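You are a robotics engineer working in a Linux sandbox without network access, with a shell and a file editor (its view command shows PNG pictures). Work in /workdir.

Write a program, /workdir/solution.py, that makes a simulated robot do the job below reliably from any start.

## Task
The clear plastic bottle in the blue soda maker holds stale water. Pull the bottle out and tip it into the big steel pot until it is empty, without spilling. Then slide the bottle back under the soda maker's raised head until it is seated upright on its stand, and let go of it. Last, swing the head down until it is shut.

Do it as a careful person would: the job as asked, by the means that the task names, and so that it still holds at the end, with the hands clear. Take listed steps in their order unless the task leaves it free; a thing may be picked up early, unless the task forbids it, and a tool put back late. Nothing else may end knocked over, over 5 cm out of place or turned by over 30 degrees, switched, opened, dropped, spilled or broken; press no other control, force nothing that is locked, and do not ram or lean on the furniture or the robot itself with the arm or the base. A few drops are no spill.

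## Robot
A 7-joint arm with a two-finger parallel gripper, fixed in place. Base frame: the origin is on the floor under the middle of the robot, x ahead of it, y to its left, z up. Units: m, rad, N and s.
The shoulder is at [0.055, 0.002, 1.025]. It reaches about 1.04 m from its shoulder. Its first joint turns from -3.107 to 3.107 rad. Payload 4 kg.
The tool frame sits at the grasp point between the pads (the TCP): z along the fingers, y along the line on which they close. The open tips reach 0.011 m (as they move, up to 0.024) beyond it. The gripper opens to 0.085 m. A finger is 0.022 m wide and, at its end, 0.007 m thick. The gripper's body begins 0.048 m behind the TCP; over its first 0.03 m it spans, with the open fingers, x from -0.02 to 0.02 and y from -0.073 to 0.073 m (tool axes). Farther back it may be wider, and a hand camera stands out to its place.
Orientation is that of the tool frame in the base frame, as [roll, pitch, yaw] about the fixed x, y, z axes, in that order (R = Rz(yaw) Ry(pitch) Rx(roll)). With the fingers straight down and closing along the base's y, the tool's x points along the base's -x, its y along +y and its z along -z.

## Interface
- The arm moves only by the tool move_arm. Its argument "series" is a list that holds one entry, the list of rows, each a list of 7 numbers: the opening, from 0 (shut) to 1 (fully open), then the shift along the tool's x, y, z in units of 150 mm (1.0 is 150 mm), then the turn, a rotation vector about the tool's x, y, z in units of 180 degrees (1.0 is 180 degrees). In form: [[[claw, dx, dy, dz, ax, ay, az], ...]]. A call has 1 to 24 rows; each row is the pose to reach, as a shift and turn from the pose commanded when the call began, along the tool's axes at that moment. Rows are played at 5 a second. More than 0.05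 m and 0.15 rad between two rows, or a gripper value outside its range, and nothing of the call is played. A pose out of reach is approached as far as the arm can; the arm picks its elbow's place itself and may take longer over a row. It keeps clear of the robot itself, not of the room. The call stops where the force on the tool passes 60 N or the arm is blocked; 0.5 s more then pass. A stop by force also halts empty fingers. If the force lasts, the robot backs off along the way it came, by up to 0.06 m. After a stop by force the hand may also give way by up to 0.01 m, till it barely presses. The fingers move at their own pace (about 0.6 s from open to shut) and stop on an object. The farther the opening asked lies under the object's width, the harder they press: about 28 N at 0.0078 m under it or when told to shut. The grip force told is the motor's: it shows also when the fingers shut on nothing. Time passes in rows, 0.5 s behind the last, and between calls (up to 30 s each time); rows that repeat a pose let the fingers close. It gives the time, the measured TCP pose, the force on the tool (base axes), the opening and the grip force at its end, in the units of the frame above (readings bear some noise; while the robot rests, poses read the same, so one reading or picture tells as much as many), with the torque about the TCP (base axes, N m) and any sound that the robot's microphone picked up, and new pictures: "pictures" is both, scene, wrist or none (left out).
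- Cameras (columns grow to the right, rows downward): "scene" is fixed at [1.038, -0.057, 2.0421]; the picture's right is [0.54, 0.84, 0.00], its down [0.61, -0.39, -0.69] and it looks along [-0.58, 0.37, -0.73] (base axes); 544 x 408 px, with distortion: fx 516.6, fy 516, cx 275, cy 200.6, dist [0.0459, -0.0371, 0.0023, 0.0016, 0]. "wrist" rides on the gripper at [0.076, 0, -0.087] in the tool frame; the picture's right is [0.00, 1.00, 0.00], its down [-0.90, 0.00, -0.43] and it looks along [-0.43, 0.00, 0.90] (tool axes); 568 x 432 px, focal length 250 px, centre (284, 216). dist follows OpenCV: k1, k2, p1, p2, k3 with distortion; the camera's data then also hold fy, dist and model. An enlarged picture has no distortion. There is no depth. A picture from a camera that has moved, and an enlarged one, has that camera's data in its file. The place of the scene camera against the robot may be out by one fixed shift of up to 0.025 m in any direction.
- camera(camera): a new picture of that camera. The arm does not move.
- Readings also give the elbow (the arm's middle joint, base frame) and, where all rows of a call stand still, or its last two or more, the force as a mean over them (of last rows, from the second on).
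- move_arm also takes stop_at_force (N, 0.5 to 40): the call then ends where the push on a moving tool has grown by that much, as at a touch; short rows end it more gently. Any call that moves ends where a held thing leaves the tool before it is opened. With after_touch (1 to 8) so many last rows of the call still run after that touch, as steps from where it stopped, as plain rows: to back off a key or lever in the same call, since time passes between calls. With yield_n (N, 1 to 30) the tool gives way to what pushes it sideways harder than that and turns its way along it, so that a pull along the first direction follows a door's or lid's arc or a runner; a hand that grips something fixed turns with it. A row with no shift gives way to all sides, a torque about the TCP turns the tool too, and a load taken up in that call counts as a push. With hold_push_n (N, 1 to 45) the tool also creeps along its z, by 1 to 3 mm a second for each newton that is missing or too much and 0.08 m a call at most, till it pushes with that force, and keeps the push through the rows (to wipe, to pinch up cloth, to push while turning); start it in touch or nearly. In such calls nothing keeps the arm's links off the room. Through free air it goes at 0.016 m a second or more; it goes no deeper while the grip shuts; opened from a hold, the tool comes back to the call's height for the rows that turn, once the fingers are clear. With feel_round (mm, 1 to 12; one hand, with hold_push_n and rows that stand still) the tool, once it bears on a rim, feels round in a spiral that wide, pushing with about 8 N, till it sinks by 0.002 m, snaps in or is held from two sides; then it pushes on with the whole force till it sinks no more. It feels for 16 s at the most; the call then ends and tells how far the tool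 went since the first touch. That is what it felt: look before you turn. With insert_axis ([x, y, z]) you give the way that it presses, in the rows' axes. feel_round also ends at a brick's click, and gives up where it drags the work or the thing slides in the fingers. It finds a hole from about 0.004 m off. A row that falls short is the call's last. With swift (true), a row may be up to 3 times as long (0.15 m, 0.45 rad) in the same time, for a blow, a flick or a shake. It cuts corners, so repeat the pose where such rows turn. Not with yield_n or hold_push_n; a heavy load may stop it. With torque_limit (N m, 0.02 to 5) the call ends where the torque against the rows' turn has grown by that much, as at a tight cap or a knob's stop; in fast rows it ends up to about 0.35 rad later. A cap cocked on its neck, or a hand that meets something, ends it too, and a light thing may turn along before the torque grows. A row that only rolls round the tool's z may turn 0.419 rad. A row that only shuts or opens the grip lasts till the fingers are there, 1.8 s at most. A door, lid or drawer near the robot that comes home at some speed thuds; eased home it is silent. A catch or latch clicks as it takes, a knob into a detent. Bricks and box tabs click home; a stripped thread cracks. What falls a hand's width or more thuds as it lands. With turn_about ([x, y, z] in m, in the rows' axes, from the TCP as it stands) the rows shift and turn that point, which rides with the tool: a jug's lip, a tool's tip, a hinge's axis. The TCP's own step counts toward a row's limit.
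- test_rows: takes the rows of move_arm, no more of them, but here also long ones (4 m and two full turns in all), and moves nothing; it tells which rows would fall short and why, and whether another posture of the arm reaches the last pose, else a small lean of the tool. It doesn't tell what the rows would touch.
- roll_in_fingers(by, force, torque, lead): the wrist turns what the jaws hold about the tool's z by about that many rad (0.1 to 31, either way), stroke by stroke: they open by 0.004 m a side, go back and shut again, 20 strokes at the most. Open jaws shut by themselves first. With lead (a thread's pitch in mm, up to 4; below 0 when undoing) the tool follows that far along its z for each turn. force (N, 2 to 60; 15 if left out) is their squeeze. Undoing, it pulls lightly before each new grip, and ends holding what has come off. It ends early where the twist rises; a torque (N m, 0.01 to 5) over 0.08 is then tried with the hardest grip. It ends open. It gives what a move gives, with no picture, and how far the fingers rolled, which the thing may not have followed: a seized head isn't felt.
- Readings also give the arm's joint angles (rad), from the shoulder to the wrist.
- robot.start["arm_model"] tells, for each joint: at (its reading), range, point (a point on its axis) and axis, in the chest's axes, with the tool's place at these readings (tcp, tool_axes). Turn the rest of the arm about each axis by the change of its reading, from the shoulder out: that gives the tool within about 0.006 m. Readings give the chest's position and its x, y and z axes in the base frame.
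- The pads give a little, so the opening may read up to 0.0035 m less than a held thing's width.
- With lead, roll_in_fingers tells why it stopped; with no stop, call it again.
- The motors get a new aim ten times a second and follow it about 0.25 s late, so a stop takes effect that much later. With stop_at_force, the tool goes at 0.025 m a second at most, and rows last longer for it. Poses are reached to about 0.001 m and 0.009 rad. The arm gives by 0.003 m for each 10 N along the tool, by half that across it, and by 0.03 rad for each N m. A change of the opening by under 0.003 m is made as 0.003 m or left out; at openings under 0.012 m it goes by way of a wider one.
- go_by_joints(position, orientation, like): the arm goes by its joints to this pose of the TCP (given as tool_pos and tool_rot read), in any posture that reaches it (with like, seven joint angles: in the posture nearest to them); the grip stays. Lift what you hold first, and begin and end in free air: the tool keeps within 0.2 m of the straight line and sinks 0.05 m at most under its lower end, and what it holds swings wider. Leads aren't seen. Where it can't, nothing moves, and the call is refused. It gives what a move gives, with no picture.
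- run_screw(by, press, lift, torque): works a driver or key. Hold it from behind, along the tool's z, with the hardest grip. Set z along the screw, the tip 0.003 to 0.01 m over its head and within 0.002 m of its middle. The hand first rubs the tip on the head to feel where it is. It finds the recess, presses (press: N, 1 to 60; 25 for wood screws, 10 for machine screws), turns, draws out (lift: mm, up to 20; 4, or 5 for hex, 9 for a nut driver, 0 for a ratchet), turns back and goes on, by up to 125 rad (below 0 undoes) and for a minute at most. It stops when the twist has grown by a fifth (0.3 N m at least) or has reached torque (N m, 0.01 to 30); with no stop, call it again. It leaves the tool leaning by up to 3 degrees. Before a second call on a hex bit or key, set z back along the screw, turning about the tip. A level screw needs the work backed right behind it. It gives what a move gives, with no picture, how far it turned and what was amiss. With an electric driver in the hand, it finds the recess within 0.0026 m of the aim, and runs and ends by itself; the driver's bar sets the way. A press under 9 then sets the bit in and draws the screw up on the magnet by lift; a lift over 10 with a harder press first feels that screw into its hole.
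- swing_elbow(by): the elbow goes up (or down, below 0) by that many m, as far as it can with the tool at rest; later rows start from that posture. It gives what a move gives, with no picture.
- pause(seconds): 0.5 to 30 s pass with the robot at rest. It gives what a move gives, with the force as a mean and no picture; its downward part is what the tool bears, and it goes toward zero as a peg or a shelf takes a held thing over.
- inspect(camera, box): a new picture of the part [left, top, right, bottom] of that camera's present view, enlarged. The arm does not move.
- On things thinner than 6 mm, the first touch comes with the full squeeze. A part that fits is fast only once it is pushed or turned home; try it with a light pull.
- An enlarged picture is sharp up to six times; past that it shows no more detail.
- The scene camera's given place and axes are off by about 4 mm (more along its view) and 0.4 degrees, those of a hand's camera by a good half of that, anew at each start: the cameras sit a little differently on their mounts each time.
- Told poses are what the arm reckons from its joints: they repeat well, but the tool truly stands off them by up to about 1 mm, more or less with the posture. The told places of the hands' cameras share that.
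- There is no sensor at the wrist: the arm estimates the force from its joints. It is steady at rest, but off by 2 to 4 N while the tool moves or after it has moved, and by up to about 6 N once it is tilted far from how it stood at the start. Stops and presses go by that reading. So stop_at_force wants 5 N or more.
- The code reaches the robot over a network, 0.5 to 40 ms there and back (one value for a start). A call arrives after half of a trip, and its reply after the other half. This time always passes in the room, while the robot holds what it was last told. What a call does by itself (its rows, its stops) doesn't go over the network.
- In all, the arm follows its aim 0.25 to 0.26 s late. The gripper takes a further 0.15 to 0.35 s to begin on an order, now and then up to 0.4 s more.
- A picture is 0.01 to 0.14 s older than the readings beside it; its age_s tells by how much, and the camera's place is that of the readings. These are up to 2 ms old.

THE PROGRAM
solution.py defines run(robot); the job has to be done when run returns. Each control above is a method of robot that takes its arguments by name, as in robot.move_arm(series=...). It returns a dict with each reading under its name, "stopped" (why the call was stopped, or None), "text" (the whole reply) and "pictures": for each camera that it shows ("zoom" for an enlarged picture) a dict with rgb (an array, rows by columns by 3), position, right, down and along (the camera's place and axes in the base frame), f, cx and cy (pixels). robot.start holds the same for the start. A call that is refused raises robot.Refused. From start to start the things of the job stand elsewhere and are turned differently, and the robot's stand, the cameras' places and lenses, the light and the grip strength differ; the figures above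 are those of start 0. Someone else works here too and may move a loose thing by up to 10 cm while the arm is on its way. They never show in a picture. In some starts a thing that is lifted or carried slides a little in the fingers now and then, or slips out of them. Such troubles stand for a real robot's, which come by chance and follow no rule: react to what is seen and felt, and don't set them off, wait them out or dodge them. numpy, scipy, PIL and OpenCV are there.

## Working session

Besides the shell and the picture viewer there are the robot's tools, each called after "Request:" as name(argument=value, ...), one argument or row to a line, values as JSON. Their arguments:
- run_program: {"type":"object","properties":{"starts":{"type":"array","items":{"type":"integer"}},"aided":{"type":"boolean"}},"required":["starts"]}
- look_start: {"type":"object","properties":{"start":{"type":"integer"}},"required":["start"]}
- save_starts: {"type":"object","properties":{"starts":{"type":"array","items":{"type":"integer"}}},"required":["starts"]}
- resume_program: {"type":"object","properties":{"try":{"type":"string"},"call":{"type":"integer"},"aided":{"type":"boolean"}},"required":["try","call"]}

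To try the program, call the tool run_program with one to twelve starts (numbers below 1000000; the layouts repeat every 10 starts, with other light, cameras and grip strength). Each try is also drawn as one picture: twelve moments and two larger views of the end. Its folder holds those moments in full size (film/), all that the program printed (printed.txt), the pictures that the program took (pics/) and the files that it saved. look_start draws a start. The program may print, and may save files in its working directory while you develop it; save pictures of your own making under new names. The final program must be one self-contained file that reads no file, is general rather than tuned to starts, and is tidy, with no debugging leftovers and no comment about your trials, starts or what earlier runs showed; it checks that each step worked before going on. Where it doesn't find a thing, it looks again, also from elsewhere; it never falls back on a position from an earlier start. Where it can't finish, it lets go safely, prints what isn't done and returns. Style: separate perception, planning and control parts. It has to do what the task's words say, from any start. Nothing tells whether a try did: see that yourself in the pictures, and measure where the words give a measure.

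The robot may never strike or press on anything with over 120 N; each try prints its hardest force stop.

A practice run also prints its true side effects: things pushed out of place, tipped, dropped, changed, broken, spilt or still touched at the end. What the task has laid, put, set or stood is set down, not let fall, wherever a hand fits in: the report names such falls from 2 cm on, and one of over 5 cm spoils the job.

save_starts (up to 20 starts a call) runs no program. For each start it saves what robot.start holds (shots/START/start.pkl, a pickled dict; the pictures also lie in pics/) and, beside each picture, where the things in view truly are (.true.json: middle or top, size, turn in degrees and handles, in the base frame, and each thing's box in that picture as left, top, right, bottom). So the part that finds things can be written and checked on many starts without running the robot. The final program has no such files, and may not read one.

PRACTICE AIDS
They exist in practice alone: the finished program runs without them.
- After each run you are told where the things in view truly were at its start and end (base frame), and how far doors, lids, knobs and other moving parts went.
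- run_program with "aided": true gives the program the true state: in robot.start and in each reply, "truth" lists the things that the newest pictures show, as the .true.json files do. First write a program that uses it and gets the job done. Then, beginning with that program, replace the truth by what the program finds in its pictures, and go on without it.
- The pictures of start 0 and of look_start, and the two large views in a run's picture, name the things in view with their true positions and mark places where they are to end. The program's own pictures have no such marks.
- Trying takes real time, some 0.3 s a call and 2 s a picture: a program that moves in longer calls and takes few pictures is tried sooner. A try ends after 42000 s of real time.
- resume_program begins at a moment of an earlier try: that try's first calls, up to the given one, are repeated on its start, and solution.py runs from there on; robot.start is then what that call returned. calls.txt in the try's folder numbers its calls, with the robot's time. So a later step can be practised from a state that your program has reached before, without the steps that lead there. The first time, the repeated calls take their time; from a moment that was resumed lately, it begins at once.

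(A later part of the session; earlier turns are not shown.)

Request:
run_program(
  starts=[100,211,322,433,544,655,766,877,988,1099,2342,5674],
)

```text
start 100: the program ran to its end; ended at 136 s after 79 calls; force stops 0; side effects: none; picture: runs/011_start100/film.png
truly, at the start (base frame, m): soda bottle middle [0.661, 0.407, 1.025], turned 45.0 degrees; steel pot middle [0.495, 0.156, 0.975], turned 57.0 degrees; soda maker head middle [0.705, 0.45, 1.313], turned to 49.8 degrees (shut 0.0, open 50.0); jug rinser star middle [0.665, 0.028, 0.923], slid to -0.0 (shut 0.0, open 0.007); orange half middle [0.311, 0.354, 0.926]; blender speed dial middle [0.762, 0.168, 0.985], turned to 0.0 degrees (shut 0.0, open 120.0)
truly, at the end (base frame, m): soda bottle middle [0.662, 0.406, 1.025], turned 46.0 degrees; steel pot middle [0.495, 0.156, 0.975], turned 56.0 degrees; soda maker stand top [0.661, 0.406, 0.915], turned 45.0 degrees; soda maker head middle [0.685, 0.43, 1.237], turned to -0.0 degrees (shut 0.0, open 50.0); soda maker gas button middle [0.661, 0.406, 1.273], slid to -0.0 (shut 0.0, open 0.003); blender lid middle [0.827, 0.233, 1.262], turned -45.0 degrees; bean dispenser lever middle [0.577, 0.577, 1.271], turned to -0.0 degrees (shut 0.0, open 40.0); blender jug middle [0.845, 0.216, 1.153], turned -45.0 degrees; soda maker middle [0.691, 0.437, 1.065], turned -45.0 degrees; blender speed dial middle [0.762, 0.168, 0.985], turned to 0.0 degrees (shut 0.0, open 120.0); citrus press lever middle [0.31, 0.663, 1.287], turned to 70.0 degrees (shut 0.0, open 70.0)
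truly, parts that move: soda maker head turns from 0 (shut) to 50 (open) degrees: 49.8 at the start, -0 to 49.9 on the way, -0 at the end; jug rinser star slides from 0 (shut) to 7 (open) mm: -0 at the start, -0 to -0 on the way, -0 at the end; blender speed dial turns from 0 (shut) to 120 (open) degrees: 0 at the start, 0 to 0 on the way, 0 at the end; soda maker gas button slides from 0 (shut) to 3 (open) mm: -0 at the start, -0 to -0 on the way, -0 at the end; bean dispenser lever turns from 0 (shut) to 40 (open) degrees: -0 at the start, -0 to -0 on the way, -0 at the end; blender drive turns from 0 (shut) to 180 (open) degrees: -0 at the start, -0 to -0 on the way, -0 at the end; citrus press lever turns from 0 (shut) to 70 (open) degrees: 70 at the start, 70 to 70 on the way, 70 at the end
The bottle has slipped in the fingers.
Looking again: the arm was stopped (stopped in row 1: the held thing left the tool; the commanded pose is now the measured one).
Not done: seating it.

start 211: the program ran to its end; ended at 186 s after 135 calls; force stops 0; side effects: none; picture: runs/011_start211/film.png
truly, at the start (base frame, m): soda bottle middle [0.621, 0.17, 1.025], turned 0.0 degrees; steel pot middle [0.381, 0.14, 0.975], turned 0.0 degrees; soda maker stand top [0.621, 0.17, 0.915], turned 0.0 degrees; soda maker head middle [0.683, 0.17, 1.313], turned to 49.8 degrees (shut 0.0, open 50.0); blender speed dial middle [0.607, -0.07, 0.985], turned to 0.0 degrees (shut 0.0, open 120.0); blender jug middle [0.7, -0.095, 1.153], turned -90.0 degrees; jug rinser star middle [0.44, -0.1, 0.923], slid to -0.0 (shut 0.0, open 0.007); blender lid middle [0.7, -0.07, 1.262], turned -90.0 degrees; blender middle [0.7, -0.07, 0.975], turned -90.0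 degrees; soda maker middle [0.664, 0.17, 1.065], turned -90.0 degrees; contact grill lid middle [0.646, -0.47, 1.076], turned to -0.0 degrees (shut 0.0, open 80.0); soda maker gas button middle [0.689, 0.17, 1.362], slid to -0.0 (shut 0.0, open 0.003)
truly, at the end (base frame, m): soda bottle middle [0.623, 0.169, 1.025], turned 0.0 degrees; steel pot middle [0.381, 0.14, 0.975], turned 0.0 degrees; soda maker stand top [0.621, 0.17, 0.915], turned 0.0 degrees; soda maker head middle [0.655, 0.17, 1.237], turned to -0.0 degrees (shut 0.0, open 50.0); soda maker gas button middle [0.621, 0.17, 1.273], slid to -0.0 (shut 0.0, open 0.003); blender lid middle [0.7, -0.07, 1.262], turned -90.0 degrees; bean dispenser lever middle [0.766, 0.35, 1.271], turned to -0.0 degrees (shut 0.0, open 40.0); soda maker middle [0.663, 0.17, 1.065], turned -90.0 degrees; blender jug middle [0.7, -0.095, 1.153], turned -90.0 degrees; blender speed dial middle [0.607, -0.07, 0.985], turned to 0.0 degrees (shut 0.0, open 120.0); orange half middle [0.42, 0.38, 0.926]
truly, parts that move: soda maker head turns from 0 (shut) to 50 (open) degrees: 49.8 at the start, -0 to 49.8 on the way, -0 at the end; blender speed dial turns from 0 (shut) to 120 (open) degrees: 0 at the start, 0 to 0 on the way, 0 at the end; jug rinser star slides from 0 (shut) to 7 (open) mm: -0 at the start, -0 to -0 on the way, -0 at the end; contact grill lid turns from 0 (shut) to 80 (open) degrees: -0 at the start, -0 to -0 on the way, -0 at the end; soda maker gas button slides from 0 (shut) to 3 (open) mm: -0 at the start, -0 to -0 on the way, -0 at the end; blender drive turns from 0 (shut) to 180 (open) degrees: -0 at the start, -0 to -0 on the way, -0 at the end; bean dispenser lever turns from 0 (shut) to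 40 (open) degrees: -0 at the start, -0 to -0 on the way, -0 at the end
The bottle has slipped in the fingers.
Looking again: the arm was stopped (stopped in row 5: the held thing left the tool; the commanded pose is now the measured one).
Looking again: the arm was stopped (stopped in row 6: the held thing left the tool; the commanded pose is now the measured one).
Looking again: the arm was stopped (stopped in row 5: the held thing left the tool; the commanded pose is now the measured one).
Done.

start 322: the program ran to its end; ended at 104 s after 61 calls; force stops 0; side effects: none; picture: runs/011_start322/film.png
truly, at the start (base frame, m): soda bottle middle [0.62, 0.086, 1.025], turned 0.0 degrees; steel pot middle [0.345, 0.044, 0.975], turned 168.0 degrees; soda maker stand top [0.62, 0.086, 0.915], turned 0.0 degrees; soda maker head middle [0.682, 0.086, 1.313], turned to 49.8 degrees (shut 0.0, open 50.0); jug rinser star middle [0.39, -0.15, 0.923], slid to -0.0 (shut 0.0, open 0.007); blender speed dial middle [0.557, -0.12, 0.985], turned to 0.0 degrees (shut 0.0, open 120.0); blender jug middle [0.65, -0.145, 1.153], turned -90.0 degrees; blender drive middle [0.65, -0.12, 1.046], turned to -0.0 degrees (shut 0.0, open 180.0); blender lid middle [0.65, -0.12, 1.262], turned -90.0 degrees; orange half middle [0.37, 0.33, 0.926]; soda maker middle [0.663, 0.086, 1.065], turned -90.0 degrees; blender middle [0.65, -0.12, 0.975], turned -90.0 degrees; lemon half middle [0.47, 0.33, 0.923]; citrus board middle [0.42, 0.33, 0.906], turned -90.0 degrees; soda maker gas button middle [0.688, 0.086, 1.362], slid to -0.0 (shut 0.0, open 0.003); water glass middle [0.62, 0.316, 0.94], turned 0.0 degrees
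truly, at the end (base frame, m): soda bottle middle [0.619, 0.087, 1.025], turned 4.0 degrees; steel pot middle [0.345, 0.044, 0.975], turned 168.0 degrees; soda maker stand top [0.62, 0.087, 0.915], turned 0.0 degrees; soda maker head middle [0.654, 0.087, 1.237], turned to -0.0 degrees (shut 0.0, open 50.0); soda maker gas button middle [0.62, 0.087, 1.273], slid to -0.0 (shut 0.0, open 0.003); blender lid middle [0.65, -0.12, 1.262], turned -90.0 degrees; bean dispenser lever middle [0.716, 0.3, 1.271], turned to -0.0 degrees (shut 0.0, open 40.0); blender jug middle [0.65, -0.145, 1.153], turned -90.0 degrees; soda maker middle [0.662, 0.087, 1.065], turned -90.0 degrees; blender drive middle [0.65, -0.12, 1.046], turned to -0.0 degrees (shut 0.0, open 180.0); blender speed dial middle [0.557, -0.12, 0.985], turned to 0.0 degrees (shut 0.0, open 120.0)
truly, parts that move: soda maker head turns from 0 (shut) to 50 (open) degrees: 49.8 at the start, -0 to 49.9 on the way, -0 at the end; jug rinser star slides from 0 (shut) to 7 (open) mm: -0 at the start, -0 to -0 on the way, -0 at the end; blender speed dial turns from 0 (shut) to 120 (open) degrees: 0 at the start, 0 to 0 on the way, 0 at the end; blender drive turns from 0 (shut) to 180 (open) degrees: -0 at the start, -0 to -0 on the way, -0 at the end; soda maker gas button slides from 0 (shut) to 3 (open) mm: -0 at the start, -0 to -0 on the way, -0 at the end; bean dispenser lever turns from 0 (shut) to 40 (open) degrees: -0 at the start, -0 to -0 on the way, -0 at the end; citrus press lever turns from 0 (shut) to 70 (open) degrees: 70 at the start, 70 to 70 on the way, 70 at the end
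Done.

start 433: the program ran to its end; ended at 106 s after 61 calls; force stops 0; side effects: none; picture: runs/011_start433/film.png
truly, at the start (base frame, m): soda bottle middle [0.674, 0.12, 1.025], turned 0.0 degrees; steel pot middle [0.454, 0.081, 0.975], turned 98.0 degrees; soda maker stand top [0.674, 0.12, 0.915], turned 0.0 degrees; soda maker head middle [0.736, 0.12, 1.313], turned to 49.8 degrees (shut 0.0, open 50.0); soda maker middle [0.717, 0.12, 1.065], turned -90.0 degrees; blender speed dial middle [0.657, -0.12, 0.985], turned to 0.0 degrees (shut 0.0, open 120.0); jug rinser star middle [0.49, -0.15, 0.923], slid to -0.0 (shut 0.0, open 0.007); orange half middle [0.47, 0.33, 0.926]; blender jug middle [0.75, -0.145, 1.153], turned -90.0 degrees; blender drive middle [0.75, -0.12, 1.046], turned to -0.0 degrees (shut 0.0, open 180.0); lemon half middle [0.57, 0.33, 0.923]; citrus board middle [0.52, 0.33, 0.906], turned -90.0 degrees; blender lid middle [0.75, -0.12, 1.262], turned -90.0 degrees; blender middle [0.75, -0.12, 0.975], turned -90.0 degrees; water glass middle [0.674, 0.35, 0.94], turned 0.0 degrees; bean dispenser lever middle [0.816, 0.3, 1.271], turned to -0.0 degrees (shut 0.0, open 40.0)
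truly, at the end (base frame, m): soda bottle middle [0.672, 0.121, 1.025], turned 0.0 degrees; steel pot middle [0.454, 0.081, 0.975], turned 98.0 degrees; soda maker stand top [0.674, 0.121, 0.915], turned 0.0 degrees; soda maker head middle [0.708, 0.12, 1.237], turned to -0.0 degrees (shut 0.0, open 50.0); soda maker gas button middle [0.674, 0.121, 1.273], slid to -0.0 (shut 0.0, open 0.003); blender lid middle [0.75, -0.12, 1.262], turned -90.0 degrees; bean dispenser lever middle [0.816, 0.3, 1.271], turned to -0.0 degrees (shut 0.0, open 40.0); soda maker middle [0.716, 0.12, 1.065], turned -90.0 degrees; blender jug middle [0.75, -0.145, 1.153], turned -90.0 degrees; blender drive middle [0.75, -0.12, 1.046], turned to -0.0 degrees (shut 0.0, open 180.0); blender speed dial middle [0.657, -0.12, 0.985], turned to 0.0 degrees (shut 0.0, open 120.0)
truly, parts that move: soda maker head turns from 0 (shut) to 50 (open) degrees: 49.8 at the start, -0 to 49.8 on the way, -0 at the end; blender speed dial turns from 0 (shut) to 120 (open) degrees: 0 at the start, 0 to 0 on the way, 0 at the end; jug rinser star slides from 0 (shut) to 7 (open) mm: -0 at the start, -0 to -0 on the way, -0 at the end; blender drive turns from 0 (shut) to 180 (open) degrees: -0 at the start, -0 to -0 on the way, -0 at the end; bean dispenser lever turns from 0 (shut) to 40 (open) degrees: -0 at the start, -0 to -0 on the way, -0 at the end; citrus press lever turns from 0 (shut) to 70 (open) degrees: 70 at the start, 70 to 70 on the way, 70 at the end; soda maker gas button slides from 0 (shut) to 3 (open) mm: -0 at the start, -0 to -0 on the way, -0 at the end
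Done.

start 544: the program ran to its end; ended at 109 s after 60 calls; force stops 0; side effects: none; picture: runs/011_start544/film.png
truly, at the start (base frame, m): soda bottle middle [0.606, 0.351, 1.025], turned 45.0 degrees; steel pot middle [0.489, 0.154, 0.975], turned -39.0 degrees; soda maker stand top [0.606, 0.351, 0.915], turned 45.0 degrees; soda maker head middle [0.65, 0.395, 1.313], turned to 49.8 degrees (shut 0.0, open 50.0); jug rinser star middle [0.665, 0.028, 0.923], slid to -0.0 (shut 0.0, open 0.007); orange half middle [0.311, 0.354, 0.926]
truly, at the end (base frame, m): soda bottle middle [0.608, 0.352, 1.025], turned 45.0 degrees; steel pot middle [0.489, 0.154, 0.975], turned -40.0 degrees; soda maker stand top [0.605, 0.352, 0.915], turned 44.0 degrees; soda maker head middle [0.629, 0.376, 1.237], turned to -0.0 degrees (shut 0.0, open 50.0); soda maker gas button middle [0.605, 0.352, 1.273], slid to -0.0 (shut 0.0, open 0.003); blender lid middle [0.827, 0.233, 1.262], turned -45.0 degrees; bean dispenser lever middle [0.577, 0.577, 1.271], turned to -0.0 degrees (shut 0.0, open 40.0); soda maker middle [0.635, 0.382, 1.065], turned -46.0 degrees; blender jug middle [0.845, 0.216, 1.153], turned -45.0 degrees; blender drive middle [0.827, 0.233, 1.046], turned to -0.0 degrees (shut 0.0, open 180.0); blender speed dial middle [0.762, 0.168, 0.985], turned to 0.0 degrees (shut 0.0, open 120.0)
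truly, parts that move: soda maker head turns from 0 (shut) to 50 (open) degrees: 49.8 at the start, -0 to 49.9 on the way, -0 at the end; jug rinser star slides from 0 (shut) to 7 (open) mm: -0 at the start, -0 to -0 on the way, -0 at the end; bean dispenser lever turns from 0 (shut) to 40 (open) degrees: -0 at the start, -0 to -0 on the way, -0 at the end; blender speed dial turns from 0 (shut) to 120 (open) degrees: 0 at the start, 0 to 0 on the way, 0 at the end; blender drive turns from 0 (shut) to 180 (open) degrees: -0 at the start, -0 to -0 on the way, -0 at the end; citrus press lever turns from 0 (shut) to 70 (open) degrees: 70 at the start, 70 to 70 on the way, 70 at the end; soda maker gas button slides from 0 (shut) to 3 (open) mm: -0 at the start, -0 to -0 on the way, -0 at the end
Done.

start 655: the program ran to its end; ended at 103 s after 61 calls; force stops 0; side effects: none; picture: runs/011_start655/film.png
truly, at the start (base frame, m): soda bottle middle [0.62, 0.255, 1.025], turned 0.0 degrees; steel pot middle [0.389, 0.189, 0.975], turned 66.0 degrees; soda maker stand top [0.62, 0.255, 0.915], turned 0.0 degrees; soda maker head middle [0.682, 0.255, 1.313], turned to 49.8 degrees (shut 0.0, open 50.0); jug rinser star middle [0.39, -0.05, 0.923], slid to -0.0 (shut 0.0, open 0.007); blender speed dial middle [0.557, -0.02, 0.985], turned to 0.0 degrees (shut 0.0, open 120.0); blender lid middle [0.65, -0.02, 1.262], turned -90.0 degrees; blender middle [0.65, -0.02, 0.975], turned -90.0 degrees; napkin drawer middle [0.381, 0.1, 0.705], slid to 0.0 (shut 0.0, open 0.37)
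truly, at the end (base frame, m): soda bottle middle [0.622, 0.257, 1.025], turned 1.0 degrees; steel pot middle [0.389, 0.189, 0.975], turned 66.0 degrees; soda maker stand top [0.62, 0.255, 0.915], turned 0.0 degrees; soda maker head middle [0.654, 0.255, 1.237], turned to -0.0 degrees (shut 0.0, open 50.0); soda maker gas button middle [0.62, 0.255, 1.273], slid to -0.0 (shut 0.0, open 0.003); bean dispenser lever middle [0.716, 0.4, 1.271], turned to -0.0 degrees (shut 0.0, open 40.0); blender lid middle [0.65, -0.02, 1.262], turned -90.0 degrees; soda maker middle [0.662, 0.255, 1.065], turned -90.0 degrees; blender jug middle [0.65, -0.045, 1.153], turned -90.0 degrees; citrus press lever middle [0.588, 0.65, 1.287], turned to 70.0 degrees (shut 0.0, open 70.0); lemon half middle [0.47, 0.43, 0.923]; orange half middle [0.37, 0.43, 0.926]; blender speed dial middle [0.557, -0.02, 0.985], turned to 0.0 degrees (shut 0.0, open 120.0)
truly, parts that move: soda maker head turns from 0 (shut) to 50 (open) degrees: 49.8 at the start, -0 to 49.8 on the way, -0 at the end; jug rinser star slides from 0 (shut) to 7 (open) mm: -0 at the start, -0 to -0 on the way, -0 at the end; blender speed dial turns from 0 (shut) to 120 (open) degrees: 0 at the start, 0 to 0 on the way, 0 at the end; napkin drawer slides from 0 (shut) to 370 (open) mm: 0 at the start, 0 to 0 on the way, 0 at the end; soda maker gas button slides from 0 (shut) to 3 (open) mm: -0 at the start, -0 to -0 on the way, -0 at the end; bean dispenser lever turns from 0 (shut) to 40 (open) degrees: -0 at the start, -0 to -0 on the way, -0 at the end; citrus press lever turns from 0 (shut) to 70 (open) degrees: 70 at the start, 70 to 70 on the way, 70 at the end; blender drive turns from 0 (shut) to 180 (open)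 degrees: -0 at the start, -0 to -0 on the way, -0 at the end
Done.

start 766: the program ran to its end; ended at 123 s after 80 calls; force stops 0; side effects: none; picture: runs/011_start766/film.png
truly, at the start (base frame, m): soda bottle middle [0.62, 0.072, 1.025], turned 0.0 degrees; steel pot middle [0.367, 0.023, 0.975], turned -179.0 degrees; soda maker stand top [0.62, 0.072, 0.915], turned 0.0 degrees; soda maker head middle [0.682, 0.072, 1.313], turned to 49.8 degrees (shut 0.0, open 50.0); orange half middle [0.37, 0.23, 0.926]; lemon half middle [0.47, 0.23, 0.923]; citrus board middle [0.42, 0.23, 0.906], turned -90.0 degrees; blender speed dial middle [0.557, -0.22, 0.985], turned to 0.0 degrees (shut 0.0, open 120.0); jug rinser star middle [0.39, -0.25, 0.923], slid to -0.0 (shut 0.0, open 0.007); soda maker middle [0.663, 0.072, 1.065], turned -90.0 degrees; blender jug middle [0.65, -0.245, 1.153], turned -90.0 degrees; soda maker gas button middle [0.688, 0.072, 1.362], slid to -0.0 (shut 0.0, open 0.003); blender lid middle [0.65, -0.22, 1.262], turned -90.0 degrees; blender middle [0.65, -0.22, 0.975], turned -90.0 degrees; bean dispenser lever middle [0.716, 0.2, 1.271], turned to -0.0 degrees (shut 0.0, open 40.0); water glass middle [0.62, 0.302, 0.94], turned 0.0 degrees
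truly, at the end (base frame, m): soda bottle middle [0.622, 0.075, 1.025], turned 12.0 degrees; steel pot middle [0.367, 0.023, 0.975], turned -179.0 degrees; soda maker stand top [0.62, 0.073, 0.915], turned 0.0 degrees; soda maker head middle [0.654, 0.073, 1.237], turned to -0.0 degrees (shut 0.0, open 50.0); soda maker gas button middle [0.62, 0.073, 1.273], slid to -0.0 (shut 0.0, open 0.003); bean dispenser lever middle [0.716, 0.2, 1.271], turned to -0.0 degrees (shut 0.0, open 40.0); blender lid middle [0.65, -0.22, 1.262], turned -90.0 degrees; soda maker middle [0.662, 0.073, 1.065], turned -90.0 degrees; citrus press lever middle [0.588, 0.45, 1.287], turned to 70.0 degrees (shut 0.0, open 70.0); blender jug middle [0.65, -0.245, 1.153], turned -90.0 degrees; lemon half middle [0.47, 0.23, 0.923]; orange half middle [0.37, 0.23, 0.926]; citrus board middle [0.42, 0.23, 0.906], turned -90.0 degrees
truly, parts that move: soda maker head turns from 0 (shut) to 50 (open) degrees: 49.8 at the start, -0 to 49.9 on the way, -0 at the end; blender speed dial turns from 0 (shut) to 120 (open) degrees: 0 at the start, 0 to 0 on the way, 0 at the end; jug rinser star slides from 0 (shut) to 7 (open) mm: -0 at the start, -0 to -0 on the way, -0 at the end; soda maker gas button slides from 0 (shut) to 3 (open) mm: -0 at the start, -0 to -0 on the way, -0 at the end; bean dispenser lever turns from 0 (shut) to 40 (open) degrees: -0 at the start, -0 to -0 on the way, -0 at the end; blender drive turns from 0 (shut) to 180 (open) degrees: -0 at the start, -0 to -0 on the way, -0 at the end; citrus press lever turns from 0 (shut) to 70 (open) degrees: 70 at the start, 70 to 70 on the way, 70 at the end
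Done.

start 877: the program ran to its end; ended at 153 s after 99 calls; force stops 0; side effects: none; picture: runs/011_start877/film.png
truly, at the start (base frame, m): soda bottle middle [0.675, 0.279, 1.025], turned 45.0 degrees; steel pot middle [0.555, 0.09, 0.975], turned 73.0 degrees; soda maker head middle [0.719, 0.323, 1.313], turned to 49.8 degrees (shut 0.0, open 50.0); orange half middle [0.382, 0.283, 0.926]; jug rinser star middle [0.735, -0.042, 0.923], slid to -0.0 (shut 0.0, open 0.007); citrus board middle [0.417, 0.318, 0.906], turned -45.0 degrees
truly, at the end (base frame, m): soda bottle middle [0.675, 0.279, 1.025], turned 36.0 degrees; steel pot middle [0.555, 0.09, 0.975], turned 73.0 degrees; soda maker stand top [0.675, 0.279, 0.915], turned 45.0 degrees; soda maker head middle [0.699, 0.303, 1.237], turned to -0.0 degrees (shut 0.0, open 50.0); soda maker gas button middle [0.675, 0.279, 1.273], slid to -0.0 (shut 0.0, open 0.003); blender lid middle [0.898, 0.163, 1.262], turned -45.0 degrees; bean dispenser lever middle [0.648, 0.506, 1.271], turned to -0.0 degrees (shut 0.0, open 40.0); soda maker middle [0.705, 0.309, 1.065], turned -45.0 degrees; blender jug middle [0.916, 0.145, 1.153], turned -45.0 degrees; blender drive middle [0.898, 0.163, 1.046], turned to -0.0 degrees (shut 0.0, open 180.0); blender speed dial middle [0.832, 0.097, 0.985], turned to 0.0 degrees (shut 0.0, open 120.0)
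truly, parts that move: soda maker head turns from 0 (shut) to 50 (open) degrees: 49.8 at the start, -0 to 49.8 on the way, -0 at the end; jug rinser star slides from 0 (shut) to 7 (open) mm: -0 at the start, -0 to -0 on the way, -0 at the end; soda maker gas button slides from 0 (shut) to 3 (open) mm: -0 at the start, -0 to -0 on the way, -0 at the end; citrus press lever turns from 0 (shut) to 70 (open) degrees: 70 at the start, 70 to 70 on the way, 70 at the end; bean dispenser lever turns from 0 (shut) to 40 (open) degrees: -0 at the start, -0 to -0 on the way, -0 at the end; blender speed dial turns from 0 (shut) to 120 (open) degrees: 0 at the start, 0 to 0 on the way, 0 at the end; blender drive turns from 0 (shut) to 180 (open) degrees: -0 at the start, -0 to -0 on the way, -0 at the end
The bottle has slipped in the fingers.
Done.

start 988: the program ran to its end; ended at 104 s after 61 calls; force stops 0; side effects: none; picture: runs/011_start988/film.png
truly, at the start (base frame, m): soda bottle middle [0.632, -0.18, 1.025], turned -45.0 degrees; steel pot middle [0.441, -0.031, 0.975], turned -45.0 degrees; soda maker stand top [0.632, -0.18, 0.915], turned -45.0 degrees; soda maker head middle [0.676, -0.223, 1.313], turned to 49.8 degrees (shut 0.0, open 50.0); soda maker middle [0.662, -0.21, 1.065], turned -135.0 degrees; blender speed dial middle [0.451, -0.337, 0.985], turned to 0.0 degrees (shut 0.0, open 120.0); jug rinser star middle [0.311, -0.24, 0.923], slid to -0.0 (shut 0.0, open 0.007); blender jug middle [0.499, -0.421, 1.153], turned -135.0 degrees; blender lid middle [0.516, -0.403, 1.262], turned -135.0 degrees; soda maker gas button middle [0.68, -0.227, 1.362], slid to -0.0 (shut 0.0, open 0.003); orange half middle [0.636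, 0.113, 0.926]; lemon half middle [0.707, 0.042, 0.923]; blender middle [0.516, -0.403, 0.975], turned -135.0 degrees; citrus board middle [0.672, 0.078, 0.906], turned -135.0 degrees; water glass middle [0.795, -0.017, 0.94], turned -45.0 degrees; bean dispenser lever middle [0.86, -0.153, 1.271], turned to -0.0 degrees (shut 0.0, open 40.0)
truly, at the end (base frame, m): soda bottle middle [0.632, -0.177, 1.025], turned -42.0 degrees; steel pot middle [0.441, -0.031, 0.975], turned -45.0 degrees; soda maker stand top [0.633, -0.179, 0.915], turned -45.0 degrees; soda maker head middle [0.656, -0.203, 1.237], turned to -0.0 degrees (shut 0.0, open 50.0); soda maker gas button middle [0.633, -0.179, 1.273], slid to -0.0 (shut 0.0, open 0.003); blender lid middle [0.516, -0.403, 1.262], turned -135.0 degrees; bean dispenser lever middle [0.86, -0.153, 1.271], turned to -0.0 degrees (shut 0.0, open 40.0); soda maker middle [0.662, -0.209, 1.065], turned -135.0 degrees; blender jug middle [0.499, -0.421, 1.153], turned -135.0 degrees; blender drive middle [0.516, -0.403, 1.046], turned to -0.0 degrees (shut 0.0, open 180.0); blender speed dial middle [0.451, -0.337, 0.985], turned to 0.0 degrees (shut 0.0, open 120.0); orange half middle [0.636, 0.113, 0.926]
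truly, parts that move: soda maker head turns from 0 (shut) to 50 (open) degrees: 49.8 at the start, -0 to 49.8 on the way, -0 at the end; blender speed dial turns from 0 (shut) to 120 (open) degrees: 0 at the start, 0 to 0 on the way, 0 at the end; jug rinser star slides from 0 (shut) to 7 (open) mm: -0 at the start, -0 to -0 on the way, -0 at the end; soda maker gas button slides from 0 (shut) to 3 (open) mm: -0 at the start, -0 to -0 on the way, -0 at the end; bean dispenser lever turns from 0 (shut) to 40 (open) degrees: -0 at the start, -0 to -0 on the way, -0 at the end; blender drive turns from 0 (shut) to 180 (open) degrees: -0 at the start, -0 to -0 on the way, -0 at the end; citrus press lever turns from 0 (shut) to 70 (open) degrees: 70 at the start, 70 to 70 on the way, 70 at the end
Done.

start 1099: the program ran to its end; ended at 106 s after 61 calls; force stops 0; side effects: none; picture: runs/011_start1099/film.png
truly, at the start (base frame, m): soda bottle middle [0.603, 0.344, 1.025], turned 45.0 degrees; steel pot middle [0.499, 0.135, 0.975], turned 11.0 degrees; soda maker head middle [0.647, 0.388, 1.313], turned to 49.8 degrees (shut 0.0, open 50.0); jug rinser star middle [0.665, -0.042, 0.923], slid to -0.0 (shut 0.0, open 0.007); orange half middle [0.311, 0.283, 0.926]; citrus board middle [0.346, 0.318, 0.906], turned -45.0 degrees; lemon half middle [0.382, 0.354, 0.923]; blender speed dial middle [0.762, 0.097, 0.985], turned to 0.0 degrees (shut 0.0, open 120.0)
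truly, at the end (base frame, m): soda bottle middle [0.602, 0.343, 1.025], turned 36.0 degrees; steel pot middle [0.499, 0.135, 0.975], turned 11.0 degrees; soda maker head middle [0.627, 0.368, 1.237], turned to -0.0 degrees (shut 0.0, open 50.0); soda maker gas button middle [0.603, 0.344, 1.273], slid to -0.0 (shut 0.0, open 0.003); bean dispenser lever middle [0.577, 0.506, 1.271], turned to -0.0 degrees (shut 0.0, open 40.0); blender lid middle [0.827, 0.163, 1.262], turned -45.0 degrees; soda maker middle [0.633, 0.374, 1.065], turned -45.0 degrees; citrus press lever middle [0.31, 0.593, 1.287], turned to 70.0 degrees (shut 0.0, open 70.0); blender jug middle [0.845, 0.145, 1.153], turned -45.0 degrees; lemon half middle [0.382, 0.354, 0.923]; orange half middle [0.311, 0.283, 0.926]; citrus board middle [0.346, 0.318, 0.906], turned -45.0 degrees
truly, parts that move: soda maker head turns from 0 (shut) to 50 (open) degrees: 49.8 at the start, -0 to 49.8 on the way, -0 at the end; jug rinser star slides from 0 (shut) to 7 (open) mm: -0 at the start, -0 to -0 on the way, -0 at the end; blender speed dial turns from 0 (shut) to 120 (open) degrees: 0 at the start, 0 to 0 on the way, 0 at the end; soda maker gas button slides from 0 (shut) to 3 (open) mm: -0 at the start, -0 to -0 on the way, -0 at the end; bean dispenser lever turns from 0 (shut) to 40 (open) degrees: -0 at the start, -0 to -0 on the way, -0 at the end; citrus press lever turns from 0 (shut) to 70 (open) degrees: 70 at the start, 70 to 70 on the way, 70 at the end; blender drive turns from 0 (shut) to 180 (open) degrees: -0 at the start, -0 to -0 on the way, -0 at the end
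Done.

start 2342: the program ran to its end; ended at 105 s after 59 calls; force stops 0; side effects: none; picture: runs/011_start2342/film.png
truly, at the start (base frame, m): soda bottle middle [0.62, 0.086, 1.025], turned 0.0 degrees; steel pot middle [0.345, 0.044, 0.975], turned 168.0 degrees; soda maker stand top [0.62, 0.086, 0.915], turned 0.0 degrees; soda maker head middle [0.682, 0.086, 1.313], turned to 49.8 degrees (shut 0.0, open 50.0); jug rinser star middle [0.39, -0.15, 0.923], slid to -0.0 (shut 0.0, open 0.007); blender speed dial middle [0.557, -0.12, 0.985], turned to 0.0 degrees (shut 0.0, open 120.0); blender jug middle [0.65, -0.145, 1.153], turned -90.0 degrees; blender lid middle [0.65, -0.12, 1.262], turned -90.0 degrees; orange half middle [0.37, 0.33, 0.926]; soda maker middle [0.663, 0.086, 1.065], turned -90.0 degrees; blender middle [0.65, -0.12, 0.975], turned -90.0 degrees; lemon half middle [0.47, 0.33, 0.923]; citrus board middle [0.42, 0.33, 0.906], turned -90.0 degrees; soda maker gas button middle [0.688, 0.086, 1.362], slid to -0.0 (shut 0.0, open 0.003); water glass middle [0.62, 0.316, 0.94], turned 0.0 degrees
truly, at the end (base frame, m): soda bottle middle [0.62, 0.086, 1.025], turned 6.0 degrees; steel pot middle [0.345, 0.044, 0.975], turned 168.0 degrees; soda maker stand top [0.62, 0.086, 0.915], turned 0.0 degrees; soda maker head middle [0.654, 0.086, 1.237], turned to -0.0 degrees (shut 0.0, open 50.0); soda maker gas button middle [0.62, 0.086, 1.273], slid to -0.0 (shut 0.0, open 0.003); blender lid middle [0.65, -0.12, 1.262], turned -90.0 degrees; blender jug middle [0.65, -0.145, 1.153], turned -90.0 degrees; soda maker middle [0.662, 0.086, 1.065], turned -90.0 degrees; blender speed dial middle [0.557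, -0.12, 0.985], turned to 0.0 degrees (shut 0.0, open 120.0); blender middle [0.65, -0.12, 0.975], turned -90.0 degrees
truly, parts that move: soda maker head turns from 0 (shut) to 50 (open) degrees: 49.8 at the start, -0 to 50 on the way, -0 at the end; jug rinser star slides from 0 (shut) to 7 (open) mm: -0 at the start, -0 to -0 on the way, -0 at the end; blender speed dial turns from 0 (shut) to 120 (open) degrees: 0 at the start, 0 to 0 on the way, 0 at the end; soda maker gas button slides from 0 (shut) to 3 (open) mm: -0 at the start, -0 to -0 on the way, -0 at the end; blender drive turns from 0 (shut) to 180 (open) degrees: -0 at the start, -0 to -0 on the way, -0 at the end
Done.

start 5674: the program ran to its end; ended at 107 s after 61 calls; force stops 0; side effects: none; picture: runs/011_start5674/film.png
truly, at the start (base frame, m): soda bottle middle [0.606, 0.351, 1.025], turned 45.0 degrees; steel pot middle [0.489, 0.154, 0.975], turned -39.0 degrees; soda maker stand top [0.606, 0.351, 0.915], turned 45.0 degrees; soda maker head middle [0.65, 0.395, 1.313], turned to 49.8 degrees (shut 0.0, open 50.0); jug rinser star middle [0.665, 0.028, 0.923], slid to -0.0 (shut 0.0, open 0.007); orange half middle [0.311, 0.354, 0.926]
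truly, at the end (base frame, m): soda bottle middle [0.605, 0.352, 1.025], turned 46.0 degrees; steel pot middle [0.489, 0.154, 0.975], turned -39.0 degrees; soda maker stand top [0.606, 0.351, 0.915], turned 45.0 degrees; soda maker head middle [0.63, 0.375, 1.237], turned to -0.0 degrees (shut 0.0, open 50.0); soda maker gas button middle [0.606, 0.351, 1.273], slid to -0.0 (shut 0.0, open 0.003); blender lid middle [0.827, 0.233, 1.262], turned -45.0 degrees; bean dispenser lever middle [0.577, 0.577, 1.271], turned to -0.0 degrees (shut 0.0, open 40.0); soda maker middle [0.636, 0.381, 1.065], turned -45.0 degrees; blender jug middle [0.845, 0.216, 1.153], turned -45.0 degrees; blender drive middle [0.827, 0.233, 1.046], turned to -0.0 degrees (shut 0.0, open 180.0); blender speed dial middle [0.762, 0.168, 0.985], turned to 0.0 degrees (shut 0.0, open 120.0)
truly, parts that move: soda maker head turns from 0 (shut) to 50 (open) degrees: 49.8 at the start, -0 to 49.8 on the way, -0 at the end; jug rinser star slides from 0 (shut) to 7 (open) mm: -0 at the start, -0 to -0 on the way, -0 at the end; soda maker gas button slides from 0 (shut) to 3 (open) mm: -0 at the start, -0 to -0 on the way, -0 at the end; bean dispenser lever turns from 0 (shut) to 40 (open) degrees: -0 at the start, -0 to -0 on the way, -0 at the end; blender speed dial turns from 0 (shut) to 120 (open) degrees: 0 at the start, 0 to 0 on the way, 0 at the end; blender drive turns from 0 (shut) to 180 (open) degrees: -0 at the start, -0 to -0 on the way, -0 at the end; citrus press lever turns from 0 (shut) to 70 (open) degrees: 70 at the start, 70 to 70 on the way, 70 at the end
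Done.
```

```bash
cd /workdir; cp solution.py dev/final_v1.py; for s in 100 211; do ls runs/011_start$s runs/011_start$s/pics | tr '\n' ' ' | sed 's/[0-9a-z_]*\.json //g'; echo; cat runs/011_start$s/calls.txt | tr '\n' ';' | sed 's/ s move_arm/m/g' | cut -c1-1800; echo; done; cat runs/011_start100/pics/$(ls runs/011_start100/pics | grep json | tail -1)
```

```text
runs/011_start100: calls.txt film film.png pics printed.txt solution.py  runs/011_start100/pics: 000_scene.png 000_wrist.png 001_scene.png 005_scene.png 006_wrist.png 007_wrist.png 009_wrist.png 012_wrist.png 013_scene.png 016_wrist.png 019_wrist.png 024_wrist.png 025_wrist.png 032_wrist.png 034_wrist.png 035_scene.png 038_wrist.png 040_wrist.png 045_wrist.png 050_wrist.png 053_wrist.png 055_wrist.png 070_wrist.png 074_wrist.png 077_wrist.png 079_wrist.png 084_wrist.png 094_wrist.png 096_wrist.png 
1 0.0 s camera;2 1.4m;3 9.4 s go_by_joints;4 9.5 s camera;5 9.5 s camera;6 11.3 s camera;7 12.5m;8 12.5 s camera;9 15.2m;10 15.2 s camera;11 17.4 s camera;12 17.9 s test_rows;13 20.5m;14 20.5 s camera;15 25.8m;16 25.9 s camera;17 28.2m;18 30.4m;19 31.7m;20 31.8 s camera;21 32.1 s camera;22 33.3m;23 35.0m;24 36.3m;25 40.3m;26 42.6m;27 42.7 s camera;28 45.0m;29 45.0 s camera;30 47.3 s camera;31 47.8 s test_rows;32 49.7m;33 49.7 s camera;34 51.7m;35 51.7 s camera;36 54.0m;37 56.2m;38 57.6m;39 57.6 s camera;40 60.9m;41 61.7 s test_rows;42 64.8m;43 64.8 s camera;44 69.4m;45 69.4 s camera;46 71.4m;47 71.4 s camera;48 76.9m;49 82.2m;50 82.9m;51 85.3m;52 87.8 s pause;53 93.1m;54 94.6m;55 95.2 s test_rows;56 99.8m;57 99.8 s camera;58 102.0m;59 106.5m;60 106.5 s camera;61 108.2m;62 109.3m;63 109.4 s camera;64 111.5m;65 111.5 s camera;66 114.5m;67 114.5 s test_rows;68 118.3m;69 118.3 s camera;70 120.3m;71 122.3m;72 123.8m;73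 128.1m;74 132.3m;75 133.6m;76 135.0m;77 135.0 s camera;78 135.9m;79 135.9 s camera;

runs/011_start211: calls.txt film film.png pics printed.txt solution.py  runs/011_start211/pics: 000_scene.png 000_wrist.png 001_scene.png 005_scene.png 006_wrist.png 007_wrist.png 009_wrist.png 012_wrist.png 013_scene.png 016_wrist.png 018_wrist.png 023_wrist.png 024_wrist.png 028_wrist.png 031_wrist.png 034_wrist.png 037_wrist.png 039_wrist.png 044_wrist.png 052_wrist.png 054_wrist.png 055_scene.png 058_wrist.png 060_wrist.png 061_scene.png 066_wrist.png 073_wrist.png 076_wrist.png 077_scene.png 080_wrist.png 082_wrist.png 083_scene.png 087_wrist.png 095_wrist.png 097_wrist.png 098_scene.png 101_wrist.png 103_wrist.png 104_scene.png 108_wrist.png 111_scene.png 114_wrist.png 117_wrist.png 119_wrist.png 132_wrist.png 138_wrist.png 141_wrist.png 145_wrist.png 155_wrist.png 157_wrist.png 
1 0.0 s camera;2 2.0m;3 11.1 s go_by_joints;4 11.1 s camera;5 11.1 s camera;6 13.2 s camera;7 14.4m;8 14.4 s camera;9 16.1m;10 16.1 s camera;11 18.8 s camera;12 19.2 s test_rows;13 21.6m;14 21.6 s camera;15 23.6m;16 23.6 s camera;17 25.8m;18 28.0m;19 29.3m;20 29.3 s camera;21 29.6 s camera;22 30.6m;23 32.1m;24 32.1 s camera;25 34.1m;26 35.4m;27 35.4 s camera;28 37.4m;29 37.4 s camera;30 38.0 s test_rows;31 38.7m;32 38.7 s camera;33 40.7m;34 40.7 s camera;35 42.9m;36 44.6m;37 45.9m;38 45.9 s camera;39 47.4m;40 49.1m;41 50.4m;42 52.8m;43 54.5m;44 54.5 s camera;45 56.2m;46 56.2 s camera;47 58.3 s camera;48 58.8 s test_rows;49 60.5m;50 60.5 s camera;51 62.5m;52 62.5 s camera;53 63.0 s camera;54 65.0m;55 67.2m;56 68.5m;57 68.5 s camera;58 70.3m;59 72.2m;60 73.5m;61 75.8m;62 77.5m;63 77.5 s camera;64 79.4m;65 79.4 s camera;66 80.9 s camera;67 81.2 s test_rows;68 82.9m;69 82.9 s camera;70 84.8m;71 84.8 s camera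;72 85.1 s camera;73 87.0m;74 88.5m;75 89.8m;76 89.8 s camera;77 91.2m;78 92.7m;79 94.0m;80 96.1m;81 98.0m;82 98.0 s camera;83 99.7m;84 99.7 s camera;85 101.3 s camera;86 101.7 s test_rows;87 103.2m;88 103.2 s camera;89 105.1m;90 105.1 s camera;91 105.4 s camera;92 107.3m;93 109.5m;94 110.8m;95 110.8 s camera;96 114.3m;97 114.3 s camera;98 114.7 s test_rows;99 117.6m;100 117.6 s camera;101 122.1m;102 122.1 s camera;103 124.0m;104 124.0 s camera;105 129.5m;106 134.8m;107 135.5m;108 137.8m;109 140.3 s pause;110 145.8m;111 147.3m;112 147.8 s test_rows;113 151.8m;114 151.8 s camera;115 154.0m;116 157.8m;117 159.5m;118 160.6m;119 160.6 s camera;120 162.5m;121 162.5 s camera;122 164.8m;123 164.8 s test_rows;124 168.6m;125 168.6 s camera;126 170.3m;127 172.3m;128 173.8m;129 178.1m;130 181.9m;131 183.2m;132 184.5m;133 184.5 s camera;134 185.7m;135 185.7 s camera;

{"position": [0.4508, 0.2977, 1.3793], "right": [0.4611, 0.4637, 0.7566], "down": [0.4133, -0.8667, 0.2792], "along": [0.7852, 0.1839, -0.5913], "f": 250.0, "cx": 284.0, "cy": 216.0, "age_s": 0.02}
```

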